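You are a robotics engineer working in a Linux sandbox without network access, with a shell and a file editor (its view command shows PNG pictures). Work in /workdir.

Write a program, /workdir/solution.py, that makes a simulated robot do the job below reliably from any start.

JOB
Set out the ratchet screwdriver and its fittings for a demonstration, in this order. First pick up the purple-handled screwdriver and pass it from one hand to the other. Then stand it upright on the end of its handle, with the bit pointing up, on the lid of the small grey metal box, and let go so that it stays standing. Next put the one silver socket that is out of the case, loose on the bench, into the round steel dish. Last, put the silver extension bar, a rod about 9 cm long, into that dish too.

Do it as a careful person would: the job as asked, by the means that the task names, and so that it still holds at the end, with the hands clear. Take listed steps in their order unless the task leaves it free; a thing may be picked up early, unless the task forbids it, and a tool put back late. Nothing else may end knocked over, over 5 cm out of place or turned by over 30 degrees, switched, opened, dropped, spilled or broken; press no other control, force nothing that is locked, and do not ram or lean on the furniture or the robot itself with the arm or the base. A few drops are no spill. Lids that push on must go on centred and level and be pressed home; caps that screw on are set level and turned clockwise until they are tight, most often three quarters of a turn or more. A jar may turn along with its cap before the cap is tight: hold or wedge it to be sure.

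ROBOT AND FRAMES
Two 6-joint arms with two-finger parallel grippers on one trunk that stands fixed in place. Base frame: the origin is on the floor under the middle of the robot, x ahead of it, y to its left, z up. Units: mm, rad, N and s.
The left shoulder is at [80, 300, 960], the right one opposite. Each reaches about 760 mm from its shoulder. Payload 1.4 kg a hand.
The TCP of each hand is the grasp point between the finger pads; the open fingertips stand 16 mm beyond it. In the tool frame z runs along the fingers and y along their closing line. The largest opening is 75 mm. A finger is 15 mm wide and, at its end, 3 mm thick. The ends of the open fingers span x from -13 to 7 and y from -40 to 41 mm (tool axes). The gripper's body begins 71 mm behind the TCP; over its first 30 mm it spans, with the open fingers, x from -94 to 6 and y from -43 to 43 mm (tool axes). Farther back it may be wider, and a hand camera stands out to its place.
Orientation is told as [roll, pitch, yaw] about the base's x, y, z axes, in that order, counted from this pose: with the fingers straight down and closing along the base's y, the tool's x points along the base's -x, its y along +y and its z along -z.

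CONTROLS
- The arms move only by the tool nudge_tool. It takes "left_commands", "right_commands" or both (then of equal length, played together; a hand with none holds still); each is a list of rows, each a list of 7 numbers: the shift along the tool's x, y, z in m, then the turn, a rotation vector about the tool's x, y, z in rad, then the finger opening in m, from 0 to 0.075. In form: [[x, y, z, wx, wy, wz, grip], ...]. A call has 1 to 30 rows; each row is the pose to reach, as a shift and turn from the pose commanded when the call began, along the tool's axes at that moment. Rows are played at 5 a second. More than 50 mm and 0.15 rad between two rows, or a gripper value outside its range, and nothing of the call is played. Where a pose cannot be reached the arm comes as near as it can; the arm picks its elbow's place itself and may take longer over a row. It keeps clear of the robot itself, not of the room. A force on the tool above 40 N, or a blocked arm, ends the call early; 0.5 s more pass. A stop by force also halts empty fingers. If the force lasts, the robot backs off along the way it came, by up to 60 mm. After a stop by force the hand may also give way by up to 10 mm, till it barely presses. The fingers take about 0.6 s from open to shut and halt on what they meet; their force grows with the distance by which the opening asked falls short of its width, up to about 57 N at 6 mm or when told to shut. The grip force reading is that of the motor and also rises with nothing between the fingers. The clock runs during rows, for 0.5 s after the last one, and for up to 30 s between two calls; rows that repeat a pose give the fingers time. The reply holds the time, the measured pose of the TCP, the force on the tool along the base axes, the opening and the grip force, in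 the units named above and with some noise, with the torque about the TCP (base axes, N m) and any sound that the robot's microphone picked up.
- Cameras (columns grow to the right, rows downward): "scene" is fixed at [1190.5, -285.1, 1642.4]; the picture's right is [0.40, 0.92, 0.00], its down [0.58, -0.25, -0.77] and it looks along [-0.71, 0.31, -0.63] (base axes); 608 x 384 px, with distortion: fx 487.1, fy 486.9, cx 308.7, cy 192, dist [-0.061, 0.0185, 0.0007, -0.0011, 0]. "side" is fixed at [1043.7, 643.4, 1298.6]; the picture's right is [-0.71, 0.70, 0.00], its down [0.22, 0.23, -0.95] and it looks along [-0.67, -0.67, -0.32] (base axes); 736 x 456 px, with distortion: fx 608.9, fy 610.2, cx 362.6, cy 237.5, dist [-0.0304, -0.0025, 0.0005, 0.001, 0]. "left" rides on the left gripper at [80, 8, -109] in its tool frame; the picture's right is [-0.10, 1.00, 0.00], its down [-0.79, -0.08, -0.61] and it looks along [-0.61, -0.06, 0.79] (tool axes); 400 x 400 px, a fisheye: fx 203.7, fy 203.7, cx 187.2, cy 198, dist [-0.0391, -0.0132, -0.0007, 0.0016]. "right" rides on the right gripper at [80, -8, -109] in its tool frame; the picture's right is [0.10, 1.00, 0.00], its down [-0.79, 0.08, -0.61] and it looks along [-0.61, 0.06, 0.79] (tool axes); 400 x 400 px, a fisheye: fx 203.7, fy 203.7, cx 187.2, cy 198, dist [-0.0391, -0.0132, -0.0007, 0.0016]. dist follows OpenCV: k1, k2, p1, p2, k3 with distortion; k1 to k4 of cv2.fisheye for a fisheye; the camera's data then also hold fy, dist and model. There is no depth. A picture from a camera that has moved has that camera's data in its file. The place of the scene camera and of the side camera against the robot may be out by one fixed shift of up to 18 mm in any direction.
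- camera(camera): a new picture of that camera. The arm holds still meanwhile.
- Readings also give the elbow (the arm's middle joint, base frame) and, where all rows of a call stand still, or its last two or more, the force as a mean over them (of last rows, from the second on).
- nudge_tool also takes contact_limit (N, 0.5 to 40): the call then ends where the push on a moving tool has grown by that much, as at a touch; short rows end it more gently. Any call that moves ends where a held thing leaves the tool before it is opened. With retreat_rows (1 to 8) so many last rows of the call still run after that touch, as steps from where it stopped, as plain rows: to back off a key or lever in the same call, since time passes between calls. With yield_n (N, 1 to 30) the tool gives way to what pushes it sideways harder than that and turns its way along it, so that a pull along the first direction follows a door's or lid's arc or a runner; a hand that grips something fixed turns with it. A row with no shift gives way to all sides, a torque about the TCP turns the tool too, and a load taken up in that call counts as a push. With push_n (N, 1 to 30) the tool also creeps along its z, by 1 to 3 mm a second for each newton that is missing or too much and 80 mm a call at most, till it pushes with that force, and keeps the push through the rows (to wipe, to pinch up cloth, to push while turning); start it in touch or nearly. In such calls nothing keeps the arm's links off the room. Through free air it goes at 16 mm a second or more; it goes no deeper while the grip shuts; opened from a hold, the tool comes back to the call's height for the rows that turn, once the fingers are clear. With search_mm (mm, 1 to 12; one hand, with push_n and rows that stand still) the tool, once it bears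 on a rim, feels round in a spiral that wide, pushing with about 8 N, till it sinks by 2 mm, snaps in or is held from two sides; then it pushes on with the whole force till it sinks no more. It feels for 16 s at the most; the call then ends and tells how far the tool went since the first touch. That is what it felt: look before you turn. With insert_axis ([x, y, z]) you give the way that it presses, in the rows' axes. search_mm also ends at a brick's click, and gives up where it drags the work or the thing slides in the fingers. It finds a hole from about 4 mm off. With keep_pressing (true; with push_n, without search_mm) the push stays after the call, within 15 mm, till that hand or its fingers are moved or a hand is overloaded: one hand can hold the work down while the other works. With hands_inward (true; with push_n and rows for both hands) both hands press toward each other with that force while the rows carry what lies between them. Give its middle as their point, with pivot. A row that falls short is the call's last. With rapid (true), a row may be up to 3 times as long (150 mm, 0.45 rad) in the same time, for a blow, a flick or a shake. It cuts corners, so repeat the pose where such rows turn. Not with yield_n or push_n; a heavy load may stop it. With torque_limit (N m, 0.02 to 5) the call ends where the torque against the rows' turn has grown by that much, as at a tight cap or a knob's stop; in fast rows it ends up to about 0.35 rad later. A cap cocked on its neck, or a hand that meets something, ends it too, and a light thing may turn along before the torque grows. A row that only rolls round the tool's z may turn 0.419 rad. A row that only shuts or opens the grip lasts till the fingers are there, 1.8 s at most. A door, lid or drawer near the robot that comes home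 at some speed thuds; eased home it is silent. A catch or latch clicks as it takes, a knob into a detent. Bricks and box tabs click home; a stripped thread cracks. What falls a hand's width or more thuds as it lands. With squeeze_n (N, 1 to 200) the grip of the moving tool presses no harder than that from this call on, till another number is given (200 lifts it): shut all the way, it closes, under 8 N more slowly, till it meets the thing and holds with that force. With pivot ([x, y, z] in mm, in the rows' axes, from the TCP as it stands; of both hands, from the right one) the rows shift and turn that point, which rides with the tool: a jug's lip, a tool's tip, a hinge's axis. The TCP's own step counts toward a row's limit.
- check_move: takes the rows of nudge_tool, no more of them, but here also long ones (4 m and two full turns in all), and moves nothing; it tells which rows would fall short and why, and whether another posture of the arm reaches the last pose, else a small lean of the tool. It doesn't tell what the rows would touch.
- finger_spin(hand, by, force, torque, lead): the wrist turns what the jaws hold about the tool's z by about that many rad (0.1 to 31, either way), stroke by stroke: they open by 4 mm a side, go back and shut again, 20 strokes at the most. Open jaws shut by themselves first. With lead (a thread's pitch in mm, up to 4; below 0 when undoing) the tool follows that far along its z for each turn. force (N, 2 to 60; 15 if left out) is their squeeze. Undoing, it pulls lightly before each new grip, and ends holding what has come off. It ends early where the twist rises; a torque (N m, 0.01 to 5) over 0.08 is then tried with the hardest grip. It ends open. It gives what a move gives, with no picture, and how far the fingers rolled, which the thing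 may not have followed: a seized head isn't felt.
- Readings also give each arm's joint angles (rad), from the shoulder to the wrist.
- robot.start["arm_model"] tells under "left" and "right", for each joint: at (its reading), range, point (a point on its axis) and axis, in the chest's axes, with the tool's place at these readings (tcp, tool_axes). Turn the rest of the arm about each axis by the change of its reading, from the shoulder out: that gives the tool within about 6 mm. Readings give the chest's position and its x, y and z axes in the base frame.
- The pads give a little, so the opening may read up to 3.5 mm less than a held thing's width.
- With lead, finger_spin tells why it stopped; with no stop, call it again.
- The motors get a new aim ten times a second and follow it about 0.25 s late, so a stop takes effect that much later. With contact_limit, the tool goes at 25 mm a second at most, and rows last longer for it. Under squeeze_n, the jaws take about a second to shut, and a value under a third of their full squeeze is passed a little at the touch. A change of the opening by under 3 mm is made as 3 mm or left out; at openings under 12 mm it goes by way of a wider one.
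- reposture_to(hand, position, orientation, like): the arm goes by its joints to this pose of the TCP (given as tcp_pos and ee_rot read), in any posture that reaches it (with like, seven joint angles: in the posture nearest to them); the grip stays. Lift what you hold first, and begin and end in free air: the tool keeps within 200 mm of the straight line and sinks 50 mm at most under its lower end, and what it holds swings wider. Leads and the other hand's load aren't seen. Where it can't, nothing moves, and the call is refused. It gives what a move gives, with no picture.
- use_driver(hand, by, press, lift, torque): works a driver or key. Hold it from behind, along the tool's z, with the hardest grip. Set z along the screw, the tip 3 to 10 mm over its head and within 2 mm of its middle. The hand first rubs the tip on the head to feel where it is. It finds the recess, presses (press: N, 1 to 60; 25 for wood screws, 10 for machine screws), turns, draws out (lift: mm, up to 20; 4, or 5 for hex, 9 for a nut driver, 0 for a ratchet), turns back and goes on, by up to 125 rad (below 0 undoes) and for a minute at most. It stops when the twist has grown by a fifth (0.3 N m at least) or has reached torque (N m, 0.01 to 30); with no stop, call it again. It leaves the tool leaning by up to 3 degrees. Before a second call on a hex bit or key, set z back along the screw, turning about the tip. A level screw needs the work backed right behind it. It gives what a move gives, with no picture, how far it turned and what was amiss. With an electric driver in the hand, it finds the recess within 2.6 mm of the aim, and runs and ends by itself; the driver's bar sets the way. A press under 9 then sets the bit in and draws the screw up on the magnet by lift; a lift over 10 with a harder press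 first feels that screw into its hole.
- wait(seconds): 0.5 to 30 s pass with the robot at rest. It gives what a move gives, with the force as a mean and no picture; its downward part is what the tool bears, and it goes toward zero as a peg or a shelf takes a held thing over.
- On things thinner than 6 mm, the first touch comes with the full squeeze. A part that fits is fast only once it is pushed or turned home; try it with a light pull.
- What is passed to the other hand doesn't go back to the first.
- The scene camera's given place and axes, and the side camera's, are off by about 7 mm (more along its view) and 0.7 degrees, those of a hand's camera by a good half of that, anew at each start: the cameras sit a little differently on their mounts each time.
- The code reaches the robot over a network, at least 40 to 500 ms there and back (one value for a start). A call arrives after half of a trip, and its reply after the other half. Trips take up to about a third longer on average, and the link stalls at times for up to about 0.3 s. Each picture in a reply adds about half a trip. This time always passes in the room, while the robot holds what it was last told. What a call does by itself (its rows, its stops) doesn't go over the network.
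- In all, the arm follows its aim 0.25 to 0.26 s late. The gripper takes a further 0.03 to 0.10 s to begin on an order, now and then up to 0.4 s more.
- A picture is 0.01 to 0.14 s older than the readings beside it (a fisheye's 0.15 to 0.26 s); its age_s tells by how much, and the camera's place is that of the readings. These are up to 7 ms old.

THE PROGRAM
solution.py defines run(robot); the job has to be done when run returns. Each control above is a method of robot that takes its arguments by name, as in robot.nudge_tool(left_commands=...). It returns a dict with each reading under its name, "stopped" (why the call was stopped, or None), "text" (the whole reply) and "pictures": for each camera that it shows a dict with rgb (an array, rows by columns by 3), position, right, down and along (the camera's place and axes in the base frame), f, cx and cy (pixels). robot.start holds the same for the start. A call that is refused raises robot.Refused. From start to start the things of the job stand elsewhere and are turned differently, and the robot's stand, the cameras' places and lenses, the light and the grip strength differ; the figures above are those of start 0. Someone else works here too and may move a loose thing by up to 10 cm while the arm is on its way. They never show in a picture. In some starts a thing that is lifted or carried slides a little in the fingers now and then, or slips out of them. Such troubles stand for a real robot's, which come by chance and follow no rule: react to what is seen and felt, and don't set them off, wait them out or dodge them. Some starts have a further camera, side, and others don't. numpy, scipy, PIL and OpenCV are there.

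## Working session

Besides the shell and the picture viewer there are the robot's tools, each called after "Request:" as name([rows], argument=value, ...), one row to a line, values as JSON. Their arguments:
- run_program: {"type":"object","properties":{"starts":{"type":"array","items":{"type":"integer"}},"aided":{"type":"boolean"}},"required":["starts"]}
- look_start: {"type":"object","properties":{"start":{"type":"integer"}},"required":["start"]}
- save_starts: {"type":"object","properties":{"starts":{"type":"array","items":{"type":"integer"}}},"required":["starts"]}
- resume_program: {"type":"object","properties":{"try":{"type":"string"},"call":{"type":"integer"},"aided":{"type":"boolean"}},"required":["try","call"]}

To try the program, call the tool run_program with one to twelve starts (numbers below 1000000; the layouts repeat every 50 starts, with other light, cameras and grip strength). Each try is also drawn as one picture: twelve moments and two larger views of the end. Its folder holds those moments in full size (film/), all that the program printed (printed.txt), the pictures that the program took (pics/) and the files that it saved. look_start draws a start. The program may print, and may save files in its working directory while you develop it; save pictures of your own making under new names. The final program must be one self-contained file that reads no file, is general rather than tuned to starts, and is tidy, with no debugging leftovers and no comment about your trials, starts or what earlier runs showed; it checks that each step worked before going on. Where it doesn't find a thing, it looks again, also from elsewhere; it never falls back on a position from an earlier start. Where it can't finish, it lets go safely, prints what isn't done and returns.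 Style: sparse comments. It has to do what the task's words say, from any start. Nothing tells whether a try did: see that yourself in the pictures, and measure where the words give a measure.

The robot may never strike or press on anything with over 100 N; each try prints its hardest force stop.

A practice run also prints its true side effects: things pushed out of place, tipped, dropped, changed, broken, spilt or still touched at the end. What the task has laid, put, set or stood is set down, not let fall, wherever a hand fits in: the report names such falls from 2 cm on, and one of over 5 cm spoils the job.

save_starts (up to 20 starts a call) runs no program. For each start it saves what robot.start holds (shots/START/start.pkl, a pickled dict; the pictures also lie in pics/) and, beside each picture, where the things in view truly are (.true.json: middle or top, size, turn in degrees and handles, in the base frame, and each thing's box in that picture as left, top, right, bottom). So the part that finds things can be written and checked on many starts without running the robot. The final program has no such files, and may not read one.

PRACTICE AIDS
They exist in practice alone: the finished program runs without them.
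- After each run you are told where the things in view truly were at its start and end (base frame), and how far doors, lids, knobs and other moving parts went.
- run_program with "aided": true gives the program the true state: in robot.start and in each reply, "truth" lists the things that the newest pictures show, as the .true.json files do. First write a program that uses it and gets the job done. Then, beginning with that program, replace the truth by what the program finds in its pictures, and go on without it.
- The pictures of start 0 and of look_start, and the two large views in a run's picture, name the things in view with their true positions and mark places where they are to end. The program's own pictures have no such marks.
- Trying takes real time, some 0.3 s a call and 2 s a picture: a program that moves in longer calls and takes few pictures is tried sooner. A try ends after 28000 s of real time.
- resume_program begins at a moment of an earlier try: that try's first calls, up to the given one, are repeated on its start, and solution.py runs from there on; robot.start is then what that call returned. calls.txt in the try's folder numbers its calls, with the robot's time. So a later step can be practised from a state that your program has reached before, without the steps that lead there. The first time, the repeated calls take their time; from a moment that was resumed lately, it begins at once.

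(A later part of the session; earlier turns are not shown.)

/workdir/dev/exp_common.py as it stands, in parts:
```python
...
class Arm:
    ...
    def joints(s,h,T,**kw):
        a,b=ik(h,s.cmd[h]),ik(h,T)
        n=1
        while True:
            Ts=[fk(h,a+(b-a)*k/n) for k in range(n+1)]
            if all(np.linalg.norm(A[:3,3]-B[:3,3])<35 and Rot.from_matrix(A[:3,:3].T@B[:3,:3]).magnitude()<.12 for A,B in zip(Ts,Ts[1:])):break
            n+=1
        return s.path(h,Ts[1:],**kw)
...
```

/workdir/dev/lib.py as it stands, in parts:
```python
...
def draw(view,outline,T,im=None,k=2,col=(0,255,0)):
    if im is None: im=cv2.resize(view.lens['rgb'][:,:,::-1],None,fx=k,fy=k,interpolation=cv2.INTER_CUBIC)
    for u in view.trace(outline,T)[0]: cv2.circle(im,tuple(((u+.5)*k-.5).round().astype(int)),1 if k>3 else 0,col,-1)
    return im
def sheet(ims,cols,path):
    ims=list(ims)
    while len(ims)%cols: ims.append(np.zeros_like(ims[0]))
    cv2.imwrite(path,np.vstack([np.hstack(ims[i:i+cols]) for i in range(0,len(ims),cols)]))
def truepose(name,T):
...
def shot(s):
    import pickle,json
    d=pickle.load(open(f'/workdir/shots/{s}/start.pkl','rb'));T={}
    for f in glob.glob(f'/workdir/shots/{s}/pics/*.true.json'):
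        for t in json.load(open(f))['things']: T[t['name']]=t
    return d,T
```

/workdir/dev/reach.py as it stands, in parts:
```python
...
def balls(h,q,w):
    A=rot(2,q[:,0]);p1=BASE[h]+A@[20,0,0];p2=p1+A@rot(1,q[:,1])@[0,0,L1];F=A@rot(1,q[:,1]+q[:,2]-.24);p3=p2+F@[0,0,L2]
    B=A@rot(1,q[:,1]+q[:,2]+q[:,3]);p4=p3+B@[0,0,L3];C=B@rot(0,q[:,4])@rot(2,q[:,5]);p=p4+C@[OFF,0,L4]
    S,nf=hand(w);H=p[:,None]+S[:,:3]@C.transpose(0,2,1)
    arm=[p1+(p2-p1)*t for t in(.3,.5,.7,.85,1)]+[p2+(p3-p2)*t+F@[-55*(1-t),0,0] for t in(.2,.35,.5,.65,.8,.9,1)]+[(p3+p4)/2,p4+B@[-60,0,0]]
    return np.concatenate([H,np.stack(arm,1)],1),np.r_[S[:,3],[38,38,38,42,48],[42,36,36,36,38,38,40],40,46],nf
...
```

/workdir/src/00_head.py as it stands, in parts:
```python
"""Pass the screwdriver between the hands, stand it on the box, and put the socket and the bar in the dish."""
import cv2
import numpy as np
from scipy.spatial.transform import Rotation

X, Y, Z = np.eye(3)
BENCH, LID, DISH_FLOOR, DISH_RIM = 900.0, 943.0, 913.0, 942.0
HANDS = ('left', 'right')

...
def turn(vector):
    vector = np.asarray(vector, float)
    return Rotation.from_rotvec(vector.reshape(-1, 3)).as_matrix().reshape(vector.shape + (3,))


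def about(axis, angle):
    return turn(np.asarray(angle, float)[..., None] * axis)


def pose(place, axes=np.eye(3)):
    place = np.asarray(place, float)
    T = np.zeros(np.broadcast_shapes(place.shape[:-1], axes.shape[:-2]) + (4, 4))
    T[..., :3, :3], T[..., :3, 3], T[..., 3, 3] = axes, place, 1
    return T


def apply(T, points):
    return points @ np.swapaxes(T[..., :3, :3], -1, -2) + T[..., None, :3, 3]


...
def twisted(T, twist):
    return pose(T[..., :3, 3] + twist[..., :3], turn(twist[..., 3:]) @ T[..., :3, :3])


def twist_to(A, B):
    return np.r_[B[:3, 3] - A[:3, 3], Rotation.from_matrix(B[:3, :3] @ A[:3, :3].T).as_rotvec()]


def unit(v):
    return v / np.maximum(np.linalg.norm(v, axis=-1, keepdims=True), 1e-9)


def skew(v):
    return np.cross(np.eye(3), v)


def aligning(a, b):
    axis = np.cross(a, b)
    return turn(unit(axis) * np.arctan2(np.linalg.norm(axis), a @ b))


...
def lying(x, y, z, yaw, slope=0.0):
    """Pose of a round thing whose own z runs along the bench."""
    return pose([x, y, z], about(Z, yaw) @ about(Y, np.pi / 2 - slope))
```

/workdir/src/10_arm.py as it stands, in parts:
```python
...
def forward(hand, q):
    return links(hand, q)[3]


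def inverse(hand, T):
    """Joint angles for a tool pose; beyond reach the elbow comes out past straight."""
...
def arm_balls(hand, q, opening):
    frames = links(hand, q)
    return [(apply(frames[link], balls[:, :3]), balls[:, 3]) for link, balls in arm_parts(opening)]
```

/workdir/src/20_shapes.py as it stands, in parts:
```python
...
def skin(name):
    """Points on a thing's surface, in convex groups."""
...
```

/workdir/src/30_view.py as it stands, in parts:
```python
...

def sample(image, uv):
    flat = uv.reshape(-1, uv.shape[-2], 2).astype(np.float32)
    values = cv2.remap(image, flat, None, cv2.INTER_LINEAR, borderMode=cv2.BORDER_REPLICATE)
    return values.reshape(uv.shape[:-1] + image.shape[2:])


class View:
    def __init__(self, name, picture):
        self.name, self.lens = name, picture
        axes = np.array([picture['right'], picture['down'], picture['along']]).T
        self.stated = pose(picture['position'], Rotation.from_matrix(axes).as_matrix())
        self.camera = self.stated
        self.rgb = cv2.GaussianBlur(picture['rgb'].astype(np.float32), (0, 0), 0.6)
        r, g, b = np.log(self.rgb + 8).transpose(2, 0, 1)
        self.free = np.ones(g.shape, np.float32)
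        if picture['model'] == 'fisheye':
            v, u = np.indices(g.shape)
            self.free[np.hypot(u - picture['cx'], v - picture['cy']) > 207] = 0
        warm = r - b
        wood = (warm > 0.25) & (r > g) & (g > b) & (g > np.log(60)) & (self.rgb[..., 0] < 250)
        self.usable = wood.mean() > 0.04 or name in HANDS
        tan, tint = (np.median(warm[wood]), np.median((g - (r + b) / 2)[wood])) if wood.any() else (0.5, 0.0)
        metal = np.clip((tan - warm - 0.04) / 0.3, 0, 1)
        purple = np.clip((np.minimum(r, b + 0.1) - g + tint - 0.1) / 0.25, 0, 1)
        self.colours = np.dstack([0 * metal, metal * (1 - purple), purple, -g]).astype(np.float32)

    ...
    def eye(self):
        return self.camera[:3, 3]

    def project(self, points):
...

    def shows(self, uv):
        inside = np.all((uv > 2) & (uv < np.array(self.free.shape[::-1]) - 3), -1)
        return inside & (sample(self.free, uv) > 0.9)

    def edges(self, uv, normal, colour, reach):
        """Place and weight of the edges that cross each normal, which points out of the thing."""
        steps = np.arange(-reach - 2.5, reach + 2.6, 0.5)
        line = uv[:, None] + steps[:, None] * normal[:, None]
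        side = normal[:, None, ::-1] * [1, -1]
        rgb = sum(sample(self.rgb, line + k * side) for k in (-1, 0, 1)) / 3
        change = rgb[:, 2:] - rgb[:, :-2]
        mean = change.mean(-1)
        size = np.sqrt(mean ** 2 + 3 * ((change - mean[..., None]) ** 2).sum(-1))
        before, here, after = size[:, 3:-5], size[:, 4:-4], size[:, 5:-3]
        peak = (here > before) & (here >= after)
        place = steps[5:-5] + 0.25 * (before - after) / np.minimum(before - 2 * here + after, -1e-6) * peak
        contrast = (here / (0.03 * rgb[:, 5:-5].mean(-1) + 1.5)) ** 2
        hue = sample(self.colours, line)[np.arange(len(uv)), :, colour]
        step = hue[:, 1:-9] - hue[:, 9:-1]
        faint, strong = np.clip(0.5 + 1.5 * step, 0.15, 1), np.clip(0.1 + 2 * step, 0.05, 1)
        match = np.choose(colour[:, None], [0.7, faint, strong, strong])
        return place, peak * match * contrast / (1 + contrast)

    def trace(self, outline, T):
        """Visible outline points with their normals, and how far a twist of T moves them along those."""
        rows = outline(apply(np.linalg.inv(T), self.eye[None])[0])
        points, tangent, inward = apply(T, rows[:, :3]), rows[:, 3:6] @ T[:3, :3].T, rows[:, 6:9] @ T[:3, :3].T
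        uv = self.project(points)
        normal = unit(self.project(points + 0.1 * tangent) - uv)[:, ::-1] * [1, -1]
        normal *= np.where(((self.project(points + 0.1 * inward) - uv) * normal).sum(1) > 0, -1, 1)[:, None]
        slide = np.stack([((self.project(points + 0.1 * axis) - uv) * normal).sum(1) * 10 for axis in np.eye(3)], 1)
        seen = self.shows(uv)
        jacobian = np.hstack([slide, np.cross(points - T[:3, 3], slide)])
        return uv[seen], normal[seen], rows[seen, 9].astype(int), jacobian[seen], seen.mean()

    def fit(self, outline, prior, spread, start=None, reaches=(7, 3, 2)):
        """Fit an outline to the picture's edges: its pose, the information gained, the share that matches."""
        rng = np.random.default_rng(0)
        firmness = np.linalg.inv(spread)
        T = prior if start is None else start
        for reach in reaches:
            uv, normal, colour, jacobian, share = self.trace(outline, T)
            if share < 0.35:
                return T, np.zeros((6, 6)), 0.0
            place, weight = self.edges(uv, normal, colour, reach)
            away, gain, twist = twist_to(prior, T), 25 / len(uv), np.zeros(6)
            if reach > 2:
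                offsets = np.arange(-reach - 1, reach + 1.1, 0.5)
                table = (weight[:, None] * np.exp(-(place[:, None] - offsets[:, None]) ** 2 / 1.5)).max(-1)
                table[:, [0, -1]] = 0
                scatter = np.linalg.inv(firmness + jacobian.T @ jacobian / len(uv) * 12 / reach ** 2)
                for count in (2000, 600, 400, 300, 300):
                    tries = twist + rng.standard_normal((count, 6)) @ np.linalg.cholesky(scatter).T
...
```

View /tmp/a.png

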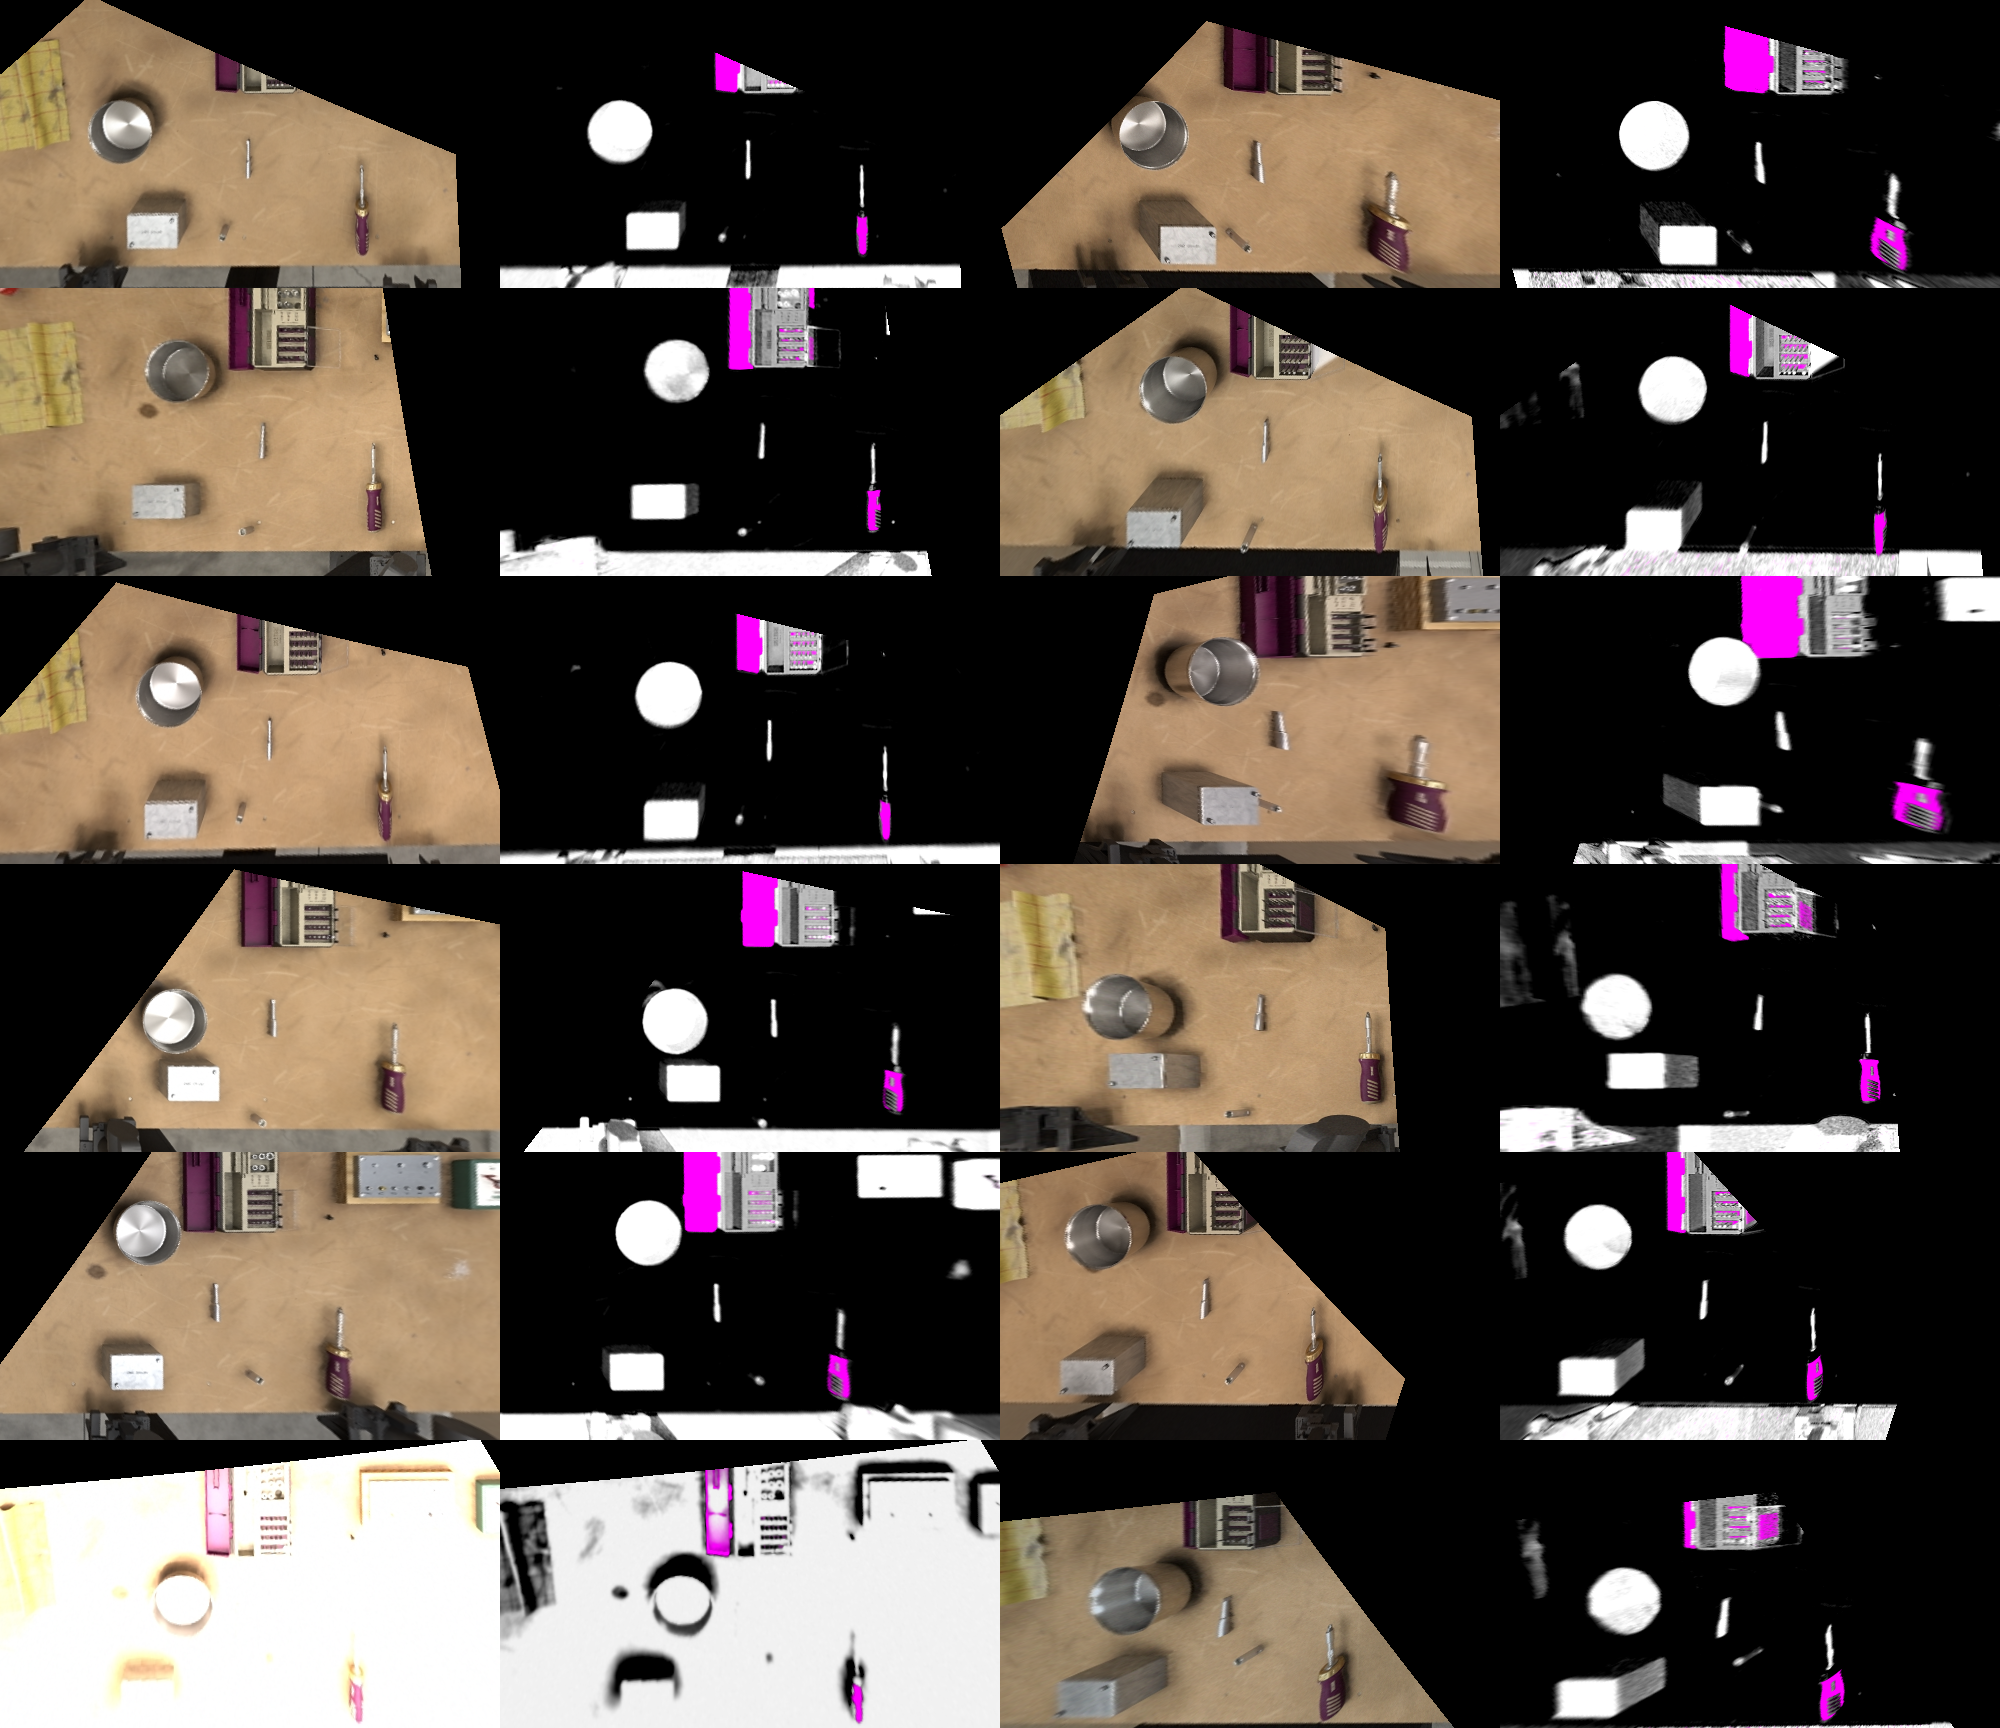

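```bash
cd /workdir; python3 - <<'E'
s=open('src/00_head.py').read()
s=s.replace("import cv2\n","import copy\n\nimport cv2\n")
s=s.replace('''    return pose([x, y, z], about(Z, yaw) @ about(Y, np.pi / 2 - slope))
''','''    return pose(np.stack(np.broadcast_arrays(x, y, z), -1), about(Z, yaw) @ about(Y, np.pi / 2 - slope))


def doubt(shift, degrees):
    return np.diag(np.r_[shift * np.ones(3), np.radians(degrees) * np.ones(3)] ** 2)
''')
s=s.replace("X, Y, Z = np.eye(3)\n","X, Y, Z = np.eye(3)\ninv = np.linalg.inv\n")
open('src/00_head.py','w').write(s)
s=open('src/30_view.py').read()
s=s.replace("np.linalg.inv","inv")
s=s.replace('''def sample(image, uv):''','''AREA = np.array([[300, -680], [880, 480]])
# Seen from above: colour, height, half length, half width, corner radius, gap to the plain bench around it.
MARKS = dict(box=(METAL, LID, 60, 40, 4, 4), dish=(METAL, DISH_RIM, 75, 75, 75, 4), socket=(METAL, 920, 9, 9, 9, 9),
             bar=(METAL, 906, 44, 5, 2, 7), driver=(PURPLE, 916, 50, 14, 6, 10))


def resting(name, x, y, yaw):
    """The ways in which a thing seen at this spot can rest on the bench."""
    if name == 'driver':
        return [lying(x - 57 * np.cos(a), y - 57 * np.sin(a), BENCH + 14.5, a, 0.03) for a in (yaw, yaw + np.pi)]
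    if name == 'bar':
        return [lying(x, y, BENCH + 5.8, a, -0.03) for a in (yaw, yaw + np.pi)]
    if name == 'socket':
        return [pose([x, y, BENCH + 12.5])] + [lying(x, y, BENCH + 9, a) for a in np.arange(4) * np.pi / 4]
    return [pose([x, y, BENCH], about(Z, yaw))]


def sample(image, uv):''')
s=s.replace('''        self.free = np.ones(g.shape, np.float32)
        if picture['model'] == 'fisheye':
            v, u = np.indices(g.shape)
            self.free[np.hypot(u - picture['cx'], v - picture['cy']) > 207] = 0
''','''        v, u = np.indices(g.shape)
        self.field = (np.hypot(u - picture['cx'], v - picture['cy']) < 207) | (picture['model'] != 'fisheye')
        self.cover([])
''')
s=s.replace('''    def shows(self, uv):''','''    def cover(self, groups):
        """Leave out of account what lies behind these convex groups of balls."""
        self.free = self.field.astype(np.float32)
        angle = np.arange(8) * np.pi / 4
        for centres, radii in groups:
            ahead = unit(centres - self.eye) @ self.camera[:3, 2] > 0.25
            rims = np.c_[np.cos(angle), np.sin(angle)] @ self.camera[:3, :2].T * radii[ahead, None, None]
            if ahead.any():
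                uv = self.project(centres[ahead, None] + rims).reshape(-1, 2)
                cv2.fillConvexPoly(self.free, cv2.convexHull(np.rint(uv).astype(np.int32)), 0)

    def shows(self, uv):''')
s=s.replace('''    def edges(self''','''    def scan(self, name, area, count):
        """Likely resting poses of a thing, from its colour in the picture laid flat on the bench."""
        colour, height, length, width, corner, gap = MARKS[name]
        cell = 4 if length > 55 else 2
        x, y = np.meshgrid(*(np.arange(low, high, cell, float) for low, high in area.T), indexing='ij')
        uv = self.project(np.dstack([x, y, 0 * x + height]))
        seen = self.shows(uv).astype(np.float32)
        value = sample(self.colours, uv)[..., colour] * seen
        span = int((np.hypot(length, width) + gap + 12) / cell)
        u, v = np.mgrid[-span:span + 1, -span:span + 1] * cell
        yaws, scores = np.arange(18 if length != width else 1) * np.pi / 18, []
        for yaw in yaws:
            a, b = np.abs(u * np.cos(yaw) + v * np.sin(yaw)), np.abs(v * np.cos(yaw) - u * np.sin(yaw))
            out = np.hypot(np.maximum(a - length + corner, 0), np.maximum(b - width + corner, 0)) - corner
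            means = []
            for zone in (out < 0, (out > gap) & (out < gap + 12)):
                total, weight = (cv2.filter2D(m, -1, zone / zone.sum(), borderType=0) for m in (value, seen))
                means.append(total / np.maximum(weight, 0.7))
            scores.append(means[0] - 1.3 * means[1])
        best, turned = np.max(scores, 0), yaws[np.argmax(scores, 0)]
        found, floor = [], max(0.12, 0.4 * best.max())
        while len(found) < count and best.max() > floor:
            at = np.unravel_index(best.argmax(), best.shape)
            found.append(resting(name, x[at], y[at], turned[at]))
            best[np.hypot(x - x[at], y - y[at]) < length + 10] = 0
        return sum(found, [])

    def edges(self''')
s=s.replace('''    def fit(self, outline, prior, spread, start=None, reaches=(7, 3, 2)):
        """Fit an outline to the picture's edges: its pose, the information gained, the share that matches."""
        rng = np.random.default_rng(0)
        firmness = inv(spread)
        T = prior if start is None else start
        for reach in reaches:
            uv, normal, colour, jacobian, share = self.trace(outline, T)
            if share < 0.35:
                return T, np.zeros((6, 6)), 0.0
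''','''    def fit(self, outline, prior, spread, start, limit):
        """Fit an outline to the picture's edges: its pose, the information gained, the share that matches."""
        rng = np.random.default_rng(0)
        firmness, T = inv(spread), start
        jacobian = self.trace(outline, T)[3]
        first = np.clip(2.5 * np.sqrt((jacobian @ spread * jacobian).sum(1).max(initial=0)), 4, limit)
        for reach in [r for r in np.rint(first / [1, 2, 4, 8]) if r > 2] + [2]:
            uv, normal, colour, jacobian, share = self.trace(outline, T)
            if share < 0.35:
                return T, np.zeros((6, 6)), 0.0
''')
s+='\n\n'
open('src/30_view.py','w').write(s)
E
cat > src/40_world.py <<'E'
# ---------------------------------------------------------------- what is known

PLAY = np.radians(0.2)
DOUBTS = {'scene eye': doubt([11, 11, 14], 0.6), 'side eye': doubt([11, 11, 14], 0.6)}
for _hand in HANDS:
    DOUBTS[_hand] = np.diag(np.radians([0.7, 1.0, 1.0, 2.2, 1.6, 2.6]) ** 2)
    DOUBTS[_hand + ' play'] = PLAY ** 2 * np.eye(6)
    DOUBTS[_hand + ' eye'] = doubt([3.5, 3.5, 4.5], 0.35)
SLOT = {name: slice(6 * i, 6 * i + 6) for i, name in enumerate([*DOUBTS, *OUTLINES])}
MATCH = dict(driver=0.3, socket=0.4, bar=0.42, dish=0.4, box=0.4)


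class World:
    """Kalman filter over the errors of the joints and cameras and the poses of the things."""

    def __init__(self):
        self.state = np.zeros(6 * len(SLOT))
        self.spread = np.zeros((len(self.state),) * 2)
        for name, block in DOUBTS.items():
            self.spread[SLOT[name], SLOT[name]] = block
        self.joints, self.opening, self.things, self.holder = {}, {}, {}, {}

    def read(self, reply):
        for hand in HANDS:
            axes = Rotation.from_euler('xyz', reply[hand + '_ee_rot']).as_matrix() * [-1, 1, -1]
            q = inverse(hand, pose(reply[hand + '_tcp_pos'], axes))
            play, keep = SLOT[hand + ' play'], np.ones(len(self.state))
            keep[play] = np.exp(-np.abs(q - self.joints.get(hand, q)) / 0.05)
            self.state *= keep
            self.spread *= np.outer(keep, keep)
            self.spread[play, play] += np.diag(1 - keep[play] ** 2) * PLAY ** 2
            self.joints[hand], self.opening[hand] = q, reply[hand + '_grip_width']

    def offset(self, hand, state=None):
        state = self.state if state is None else state
        return state[..., SLOT[hand]] + state[..., SLOT[hand + ' play']]

    def angles(self, hand):
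        return self.joints[hand] + self.offset(hand)

    def tool(self, hand, state=None):
        return forward(hand, self.joints[hand] + self.offset(hand, state))

    def camera(self, view, state):
        T, error = view.stated, state[..., SLOT[view.name + ' eye']]
        if view.name in HANDS:
            T = self.tool(view.name, state) @ inv(forward(view.name, self.joints[view.name])) @ T
        return T @ pose(error[..., :3], turn(error[..., 3:]))

    def thing(self, name, state=None):
        T = twisted(self.things[name], (self.state if state is None else state)[..., SLOT[name]])
        return self.tool(self.holder[name], state) @ T if name in self.holder else T

    def held_by(self, hand):
        return next((name for name, holder in self.holder.items() if holder == hand), None)

    def in_hand(self, name):
        return twisted(self.things[name], self.state[SLOT[name]])

    def forget(self, name):
        self.things.pop(name, None)
        self.holder.pop(name, None)
        self.state[SLOT[name]] = self.spread[SLOT[name]] = self.spread[:, SLOT[name]] = 0

    def put(self, name, T, spread):
        self.forget(name)
        self.things[name], self.spread[SLOT[name], SLOT[name]] = T, spread

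    def grip(self, name, hand):
        """The pads centre the thing's axis between them."""
        T = inv(self.tool(hand)) @ self.thing(name)
        along, flat = T[:3, 3] @ T[:3, 2], unit(T[:3, 2] * [1, 0, 1])
        place = (T[:3, 3] - along * T[:3, 2]) * [1, 0, 1] + along * flat
        self.put(name, pose(place, aligning(T[:3, 2], flat) @ T[:3, :3]), doubt(0.4, 0.6))
        self.holder[name] = hand
        self.loosen(name, 3, 4)

    def loosen(self, name, shift, degrees):
        """Allow for a slide between the pads."""
        lever = np.eye(6)
        lever[:3, 3:] = -skew(self.in_hand(name)[:3, 3])
        self.spread[SLOT[name], SLOT[name]] += lever @ doubt([shift, 0, shift], [0, degrees, 0]) @ lever.T

    def expect(self, view, where):
        """The pose at which something should appear, its change with the state, and its spread."""
        states = self.state + np.vstack([0 * self.state, 1e-4 * np.eye(len(self.state))])
        cameras = self.camera(view, states)
        view.camera = cameras[0]
        T = cameras[0] @ inv(cameras) @ where(states)
        turns = Rotation.from_matrix(T[1:, :3, :3] @ T[0, :3, :3].T).as_rotvec()
        change = np.c_[T[1:, :3, 3] - T[0, :3, 3], turns].T / 1e-4
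        return T[0], change, change @ self.spread @ change.T + doubt(0.5, 0.2)

    def measure(self, view, outline, where, start=None, limit=12):
        prior, change, spread = self.expect(view, where)
        T, information, match = view.fit(outline, prior, spread, prior if start is None else start, limit)
        gain = self.spread @ change.T @ inv(spread)
        self.state += gain @ twist_to(prior, T)
        self.spread -= gain @ (spread - inv(inv(spread) + information)) @ gain.T
        return match

    def calibrate(self, view):
        trial = copy.deepcopy(self)
        view.cover([])
        if trial.measure(view, fingers_outline, lambda state: trial.tool(view.name, state)) > 0.5:
            vars(self).update(vars(trial))

    def screen(self, view, name, depth=np.inf):
        """Mask the arms and the other things that stand nearer to the camera than depth."""
        view.camera = self.camera(view, self.state)
        groups = [(centres, radii + (1.5 if hand == view.name else 4)) for hand in HANDS
                  for centres, radii in arm_balls(hand, self.angles(hand), self.opening[hand])]
        groups += [(apply(self.thing(other), points), np.full(len(points), 5.0))
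                   for other in self.things if other != name for points in skin(other)]
        view.cover([group for group in groups if np.linalg.norm(group[0] - view.eye, axis=1).min() < depth])

    def attempt(self, view, name, start=None):
        """A copy of the world with the thing fitted, where it is expected or from another start."""
        trial = copy.deepcopy(self)

        def where(state):
            return trial.thing(name, state)

        if start is not None:
            if name in self.things:
                prior, _, spread = self.expect(view, where)
                start = pose(start[:3, 3], nearest_axes(name, start, prior))
                away = twist_to(prior, start)
            if name not in self.things or away @ inv(spread + doubt(5, 5)) @ away > 16:
                trial.put(name, start, doubt([30, 30, 0.6], [0.4, 0.4, 20]))
        T = trial.thing(name) if start is None else start
        self.screen(view, name, np.linalg.norm(T[:3, 3] - view.eye))
        return trial.measure(view, OUTLINES[name], where, start, 24 if start is None else 9), trial

    def locate(self, view, name, search=True):
        """Refine the thing's pose from a picture, or find it anew on the bench; tell how well it matched."""
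        view.camera = self.camera(view, self.state)
        known = name in self.things
        match, best = self.attempt(view, name) if known else (0.0, None)
        if search and name not in self.holder:
            self.screen(view, name)
            area = np.clip(self.thing(name)[:2, 3] + [[-230], [230]], *AREA) if known else AREA
            bar = max(match + 0.08, MATCH[name] + 0.08 * known)
            for start in view.scan(name, area, 5 if name == 'socket' else 3):
                rival, trial = self.attempt(view, name, start)
                rival -= 0.06 * (name == 'socket' and start[2, 2] < 0.5)
                if rival > bar:
                    bar, match, best = rival, rival, trial
        if match < MATCH[name]:
            return 0.0
        vars(self).update(vars(best))
        return match


def nearest_axes(name, T, reference):
    """Of the axes that show the thing as T does, those nearest to the reference's."""
    if name == 'box':
        return T[:3, :3] @ about(Z, np.pi * (T[:3, 0] @ reference[:3, 0] < 0))
    axis = T[:3, 2] * (-1 if name == 'socket' and T[:3, 2] @ reference[:3, 2] < 0 else 1)
    return aligning(reference[:3, 2], axis) @ reference[:3, :3]


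E
cat > dev/t_static.py <<'E'
exec(open('dev/lib.py').read())
import time
for k in MATCH: MATCH[k]=.2
for s in range(30):
    d,T=shot(s);line=f'{s:2d}';t0=time.time()
    for c in('scene','side'):
        w=World();w.read(d);v=View(c,d['pictures'][c]);line+=' ||'
        if not v.usable: continue
        for n in('box','dish','driver','bar','socket'):
            m=w.locate(v,n);tp=truepose(n,T)
            e=np.linalg.norm(w.thing(n)[:3,3]-tp[:3,3]) if m else 0
            ang=np.degrees(np.arccos(np.clip(w.thing(n)[:3,2]@tp[:3,2],-1,1))) if m else 0
            line+=f' {n[:2]} {m:.2f} {e:3.0f}'+('!' if e>45 else 'r' if ang>20 else ' ')
    print(line,'%.1fs'%(time.time()-t0),flush=True)
E
python3 dev/t_static.py
```

```text
 0 || bo 0.63  24  di 0.83  26  dr 0.49 508! ba 0.62  24  so 0.61  27  || bo 0.65  10  di 0.82  13  dr 0.71  14  ba 0.72 206! so 0.64  13  5.0s
 1 || bo 0.73  15  di 0.79  17  dr 0.69   7  ba 0.75   9  so 0.73  12  || bo 0.68   8  di 0.74   9  dr 0.40  16  ba 0.77 156! so 0.56  14  4.8s
 2 || bo 0.64   6  di 0.83   7  dr 0.65  17  ba 0.62  11  so 0.72 267! || bo 0.64  26  di 0.82  30  dr 0.60  27  ba 0.77  26  so 0.44 785! 5.0s
 3 || bo 0.62  12  di 0.81  11  dr 0.58   5  ba 0.78   8  so 0.61 316! || bo 0.62  13  di 0.78  10  dr 0.48   3  ba 0.59 219! so 0.31 218! 4.8s
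 4 || bo 0.65  18  di 0.78  20  dr 0.55  29  ba 0.56  28r so 0.61  32  || bo 0.64  12  di 0.74  16  dr 0.46 512! ba 0.54  17  so 0.64 278! 5.2s
 5 || bo 0.65  12  di 0.83   9  dr 0.63   6  ba 0.65   5  so 0.59   6  || bo 0.69   6  di 0.78  11  dr 0.59   3  ba 0.70 233! so 0.59   6  5.2s
 6 || bo 0.65  23  di 0.82  22  dr 0.44  24  ba 0.57  25  so 0.57  27  || bo 0.63  13  di 0.76  15  dr 0.72   3  ba 0.64   6  so 0.85   7  5.3s
 7 || bo 0.65  13  di 0.83  10  dr 0.54 515! ba 0.62  10  so 0.69  32r || bo 0.63  15  di 0.78  14  dr 0.25 523! ba 0.60 416! so 0.55  14  5.3s
 8 || bo 0.76   9  di 0.75  17  dr 0.70  16  ba 0.72  19r so 0.57  16  || bo 0.62 475! di 0.70   4  dr 0.40  24  ba 0.65 186! so 0.63   9  4.4s
 9 || bo 0.63   8  di 0.82  11  dr 0.69  22  ba 0.61  17  so 0.57 512! || bo 0.82  12  di 0.83  24  dr 0.72  12  ba 0.71  14  so 0.68  14  5.0s
10 || bo 0.65   8  di 0.80  11  dr 0.49   2  ba 0.63   4  so 0.69   8  || bo 0.63  16  di 0.78  22  dr 0.35 513! ba 0.59 294! so 0.63  23  5.1s
11 || bo 0.78   4  di 0.83   2  dr 0.54   6  ba 0.67   2  so 0.72   1  || bo 0.70  12  di 0.76  15  dr 0.58   7  ba 0.63  10  so 0.65  13  5.6s
12 || bo 0.64  13  di 0.81  15  dr 0.73  30  ba 0.63 576! so 0.51 686! || bo 0.69  12  di 0.73  17  dr 0.47  10  ba 0.65  12  so 0.63  11  5.7s
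13 || bo 0.68   6  di 0.84  10  dr 0.65  18  ba 0.63  17  so 0.58  17  || bo 0.69  24  di 0.79  23  dr 0.67  22  ba 0.69  21  so 0.58  23  5.5s
14 || bo 0.64  14  di 0.78   8  dr 0.47  15  ba 0.53  10  so 0.84  20r || bo 0.71   8  di 0.81  10  dr 0.71   4  ba 0.71   4  so 0.38 398! 5.2s
15 || || bo 0.67  13  di 0.81  14  dr 0.37  27  ba 0.71  14  so 0.64  19  2.7s
16 || bo 0.63  15  di 0.79  13  dr 0.35 493! ba 0.60  15  so 0.59  20  || bo 0.65  20  di 0.76  26  dr 0.24  73! ba 0.59 385! so 0.32  93! 5.6s
17 || bo 0.65  10  di 0.73   4  dr 0.47   4  ba 0.60   6r so 0.62   7  || bo 0.75  13  di 0.83  24  dr 0.75  16  ba 0.81 549! so 0.62  17  5.4s
18 || bo 0.67  25  di 0.75  21  dr 0.66  37  ba 0.73  29r so 0.57 488! || bo 0.63   8  di 0.78  15  dr 0.76   8  ba 0.69 223! so 0.35 226! 5.7s
19 || bo 0.67  17  di 0.79  14  dr 0.64  20  ba 0.62  19  so 0.59  18  || bo 0.57   4  di 0.81   9  dr 0.45  64! ba 0.70 308! so 0.56 265! 5.3s
20 || bo 0.69  13  di 0.82  13  dr 0.53  19  ba 0.63  14  so 0.56 549! || bo 0.62  31  di 0.83  35  dr 0.63  32  ba 0.65  31  so 0.82  34  5.0s
21 || bo 0.62  15  di 0.81  14  dr 0.53  11  ba 0.65 465! so 0.56   9  || bo 0.68  11  di 0.82  18  dr 0.40  22  ba 0.62 207! so 0.30 275! 4.4s
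22 || bo 0.61   5  di 0.83   4  dr 0.51  19  ba 0.56   8r so 0.65 533! || bo 0.70   5  di 0.81  14  dr 0.35 100! ba 0.66  11  so 0.34 386! 4.4s
23 || bo 0.63  21  di 0.75  28  dr 0.63  37  ba 0.75 328! so 0.66  29  || bo 0.54  17  di 0.75  15  dr 0.48  13  ba 0.56  18r so 0.48 416! 4.4s
24 || bo 0.55  30  di 0.82  23  dr 0.47  17  ba 0.65  16r so 0.48 750! || bo 0.65  11  di 0.75  19  dr 0.36  17  ba 0.58  14  so 0.51 384! 4.4s
25 || bo 0.76 457! di 0.81  17  dr 0.47  14  ba 0.62  14  so 0.57 671! || bo 0.61  11  di 0.80   9  dr 0.68  13  ba 0.77 614! so 0.64 450! 4.5s
26 || bo 0.63  30  di 0.80  26  dr 0.47  27  ba 0.68  26  so 0.62  28  || bo 0.59   4  di 0.78   8  dr 0.69   4  ba 0.68 225! so 0.54   1  5.5s
27 || bo 0.69   7  di 0.69  10  dr 0.51  15  ba 0.83  14  so 0.72 396! || bo 0.62   6  di 0.79   8  dr 0.73   5  ba 0.65 228! so 0.63 746! 5.5s
28 || bo 0.63  10  di 0.81  12  dr 0.68  23  ba 0.69 696! so 0.64  21  || bo 0.66  10  di 0.75   4  dr 0.46 502! ba 0.58 301! so 0.63 514! 5.5s
29 || bo 0.71  10  di 0.83   9  dr 0.57  16  ba 0.64 459! so 0.63  14  || bo 0.59   4  di 0.74   5  dr 0.31  19  ba 0.54   7  so 0.61 302! 4.9s
```

```bash
cd /workdir; python3 - <<'E'
s=open('src/30_view.py').read()
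s=s.replace('''        value = sample(self.colours, uv)[..., colour] * seen
''','''        hues = sample(self.colours, uv) * seen[..., None]
        own, other = hues[..., colour], hues[..., METAL] + hues[..., PURPLE]
''')
s=s.replace("for zone in (out < 0, (out > gap) & (out < gap + 12)):","for value, zone in ((own, out < 0), (other, (out > gap) & (out < gap + 12))):")
s=s.replace("means[0] - 1.3 * means[1]","means[0] - means[1]")
s=s.replace("found.append(resting(name, x[at], y[at], turned[at]))","found.append([(best[at], T) for T in resting(name, x[at], y[at], turned[at])])")
open('src/30_view.py','w').write(s)
s=open('src/40_world.py').read()
s=s.replace("for start in view.scan","for mark, start in view.scan")
open('src/40_world.py','w').write(s)
E
cat > dev/t_cand.py <<'E'
exec(open('dev/lib.py').read())
import time,pickle
out=[];ims=[]
for s in range(30):
    d,T=shot(s)
    for c in('scene','side'):
        w=World();w.read(d);v=View(c,d['pictures'][c])
        if not v.usable: continue
        for n in OUTLINES: w.put(n,truepose(n,T),doubt([.5,.5,.3],.3))
        for n in('box','dish','driver'): w.locate(v,n,False)
        for n in('box','dish','driver','bar','socket'):
            mt=w.attempt(v,n)[0];u=copy.deepcopy(w);u.forget(n);tp=truepose(n,T)
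            if n=='driver' and mt<.5:
                im=draw(v,OUTLINES[n],tp,k=4);uv=(v.project(apply(tp,np.array([[0,0,100.]])))[0]*4).astype(int)
                ims.append(cv2.getRectSubPix(im,(400,300),tuple(map(float,uv))))
            v.camera=u.camera(v,u.state);u.screen(v,n);C=[]
            for mark,st in v.scan(n,AREA,4):
                m,t=u.attempt(v,n,st);F=t.thing(n)
                C.append((mark,m,np.linalg.norm(F[:3,3]-tp[:3,3]),F[:3,2]@tp[:3,2],F[:2,3]))
            out.append((s,c,n,mt,C))
pickle.dump(out,open('/tmp/cand.pkl','wb'));sheet(ims[:12],4,'/tmp/a.png')
for n in OUTLINES:
    print('==',n,'at truth',np.percentile([o[3] for o in out if o[2]==n],[0,10,50,90]))
    good=[max([c[:2] for c in o[4] if c[2]<15 and c[3]>.9],key=lambda c:c[1],default=(0,0)) for o in out if o[2]==n]
    print(' true',' '.join('%.2f/%.2f'%g for g in sorted(good,key=lambda g:g[0]*g[1])[:14]))
    bad={(o[0],o[1],int(c[4][0]/40),int(c[4][1]/40)):c for o in out if o[2]==n for c in sorted(o[4],key=lambda c:c[1]) if c[2]>30}
    print(' false',' '.join('%.2f/%.2f@%d:%d,%d'%(c[0],c[1],k[0],*c[4]) for k,c in sorted(bad.items(),key=lambda kc:-kc[1][0]*kc[1][1])[:12]))
E
python3 dev/t_cand.py
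```

```text
== driver at truth [0.27 0.43 0.57 0.71]
 true 0.00/0.00 0.00/0.00 0.00/0.00 0.00/0.00 0.00/0.00 0.00/0.00 0.00/0.00 0.50/0.17 0.28/0.46 0.46/0.34 0.42/0.45 0.54/0.36 0.64/0.38 0.64/0.40
 false 0.81/0.53@7:796,36 0.77/0.51@3:788,-64 0.62/0.57@1:737,31 0.72/0.49@0:798,-11 0.77/0.46@28:784,75 0.81/0.43@27:513,-398 0.81/0.43@1:462,-295 0.72/0.47@4:797,32 0.74/0.45@18:510,-498 0.70/0.47@19:509,-303 0.77/0.41@3:512,-401 0.76/0.41@9:778,-75
== socket at truth [0.39 0.53 0.59 0.69]
 true 0.00/0.00 0.00/0.00 0.00/0.00 0.00/0.00 0.00/0.00 0.00/0.00 0.00/0.00 0.00/0.00 0.00/0.00 0.00/0.00 0.00/0.00 0.00/0.00 0.00/0.00 0.00/0.00
 false 0.98/0.70@27:863,-709 0.86/0.75@28:863,-559 0.92/0.61@7:344,315 0.79/0.70@7:367,-347 0.92/0.60@21:344,288 0.73/0.75@28:864,-560 0.85/0.64@12:340,-302 0.72/0.73@16:344,305 0.70/0.75@25:344,229 0.82/0.62@7:350,-430 0.78/0.63@2:344,316 0.71/0.69@7:348,413
== bar at truth [0.4  0.53 0.6  0.71]
 true 0.86/0.47 0.87/0.47 0.89/0.46 0.89/0.49 0.81/0.54 0.83/0.55 0.89/0.53 0.87/0.55 0.89/0.54 0.85/0.56 0.88/0.54 0.88/0.55 0.86/0.58 0.83/0.59
 false 0.98/0.69@28:857,-600 0.98/0.68@28:857,-599 0.91/0.68@19:854,-650 0.88/0.69@25:348,-512 0.83/0.72@12:344,-492 0.77/0.74@25:347,294 0.90/0.61@5:875,-418 0.84/0.63@29:345,-307 0.80/0.62@2:876,-360 0.78/0.60@24:863,-397 0.94/0.50@4:874,-401 0.80/0.58@2:875,-356
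== dish at truth [0.68 0.7  0.77 0.81]
 true 0.81/0.73 0.85/0.74 0.92/0.69 0.81/0.78 0.92/0.69 0.84/0.77 0.88/0.74 0.92/0.71 0.87/0.75 0.95/0.70 0.88/0.76 0.90/0.74 0.91/0.75 0.84/0.81
 false 0.62/0.43@16:325,-455 0.74/0.31@26:347,436 0.89/0.23@24:342,408 0.76/0.27@16:379,-424 0.73/0.27@10:360,-382 0.84/0.22@0:344,420 0.73/0.25@18:307,170 0.77/0.23@29:366,392 0.62/0.28@18:332,409 0.86/0.20@6:337,454 0.86/0.19@4:352,-439 0.67/0.24@21:388,-506
== box at truth [0.53 0.6  0.64 0.7 ]
 true 0.50/0.60 0.66/0.54 0.70/0.57 0.68/0.61 0.67/0.68 0.66/0.70 0.77/0.61 0.75/0.63 0.86/0.55 0.80/0.64 0.78/0.67 0.81/0.67 0.93/0.59 0.88/0.63
 false 0.86/0.47@29:341,182 0.80/0.41@26:356,428 0.53/0.60@21:860,-195 0.49/0.65@5:850,-124 0.77/0.41@9:306,-55 0.69/0.44@21:404,-558 0.54/0.53@11:849,-185 0.72/0.40@16:341,-480 0.82/0.35@22:348,-511 0.67/0.42@4:307,-420 0.78/0.35@29:363,424 0.62/0.43@23:304,35
```

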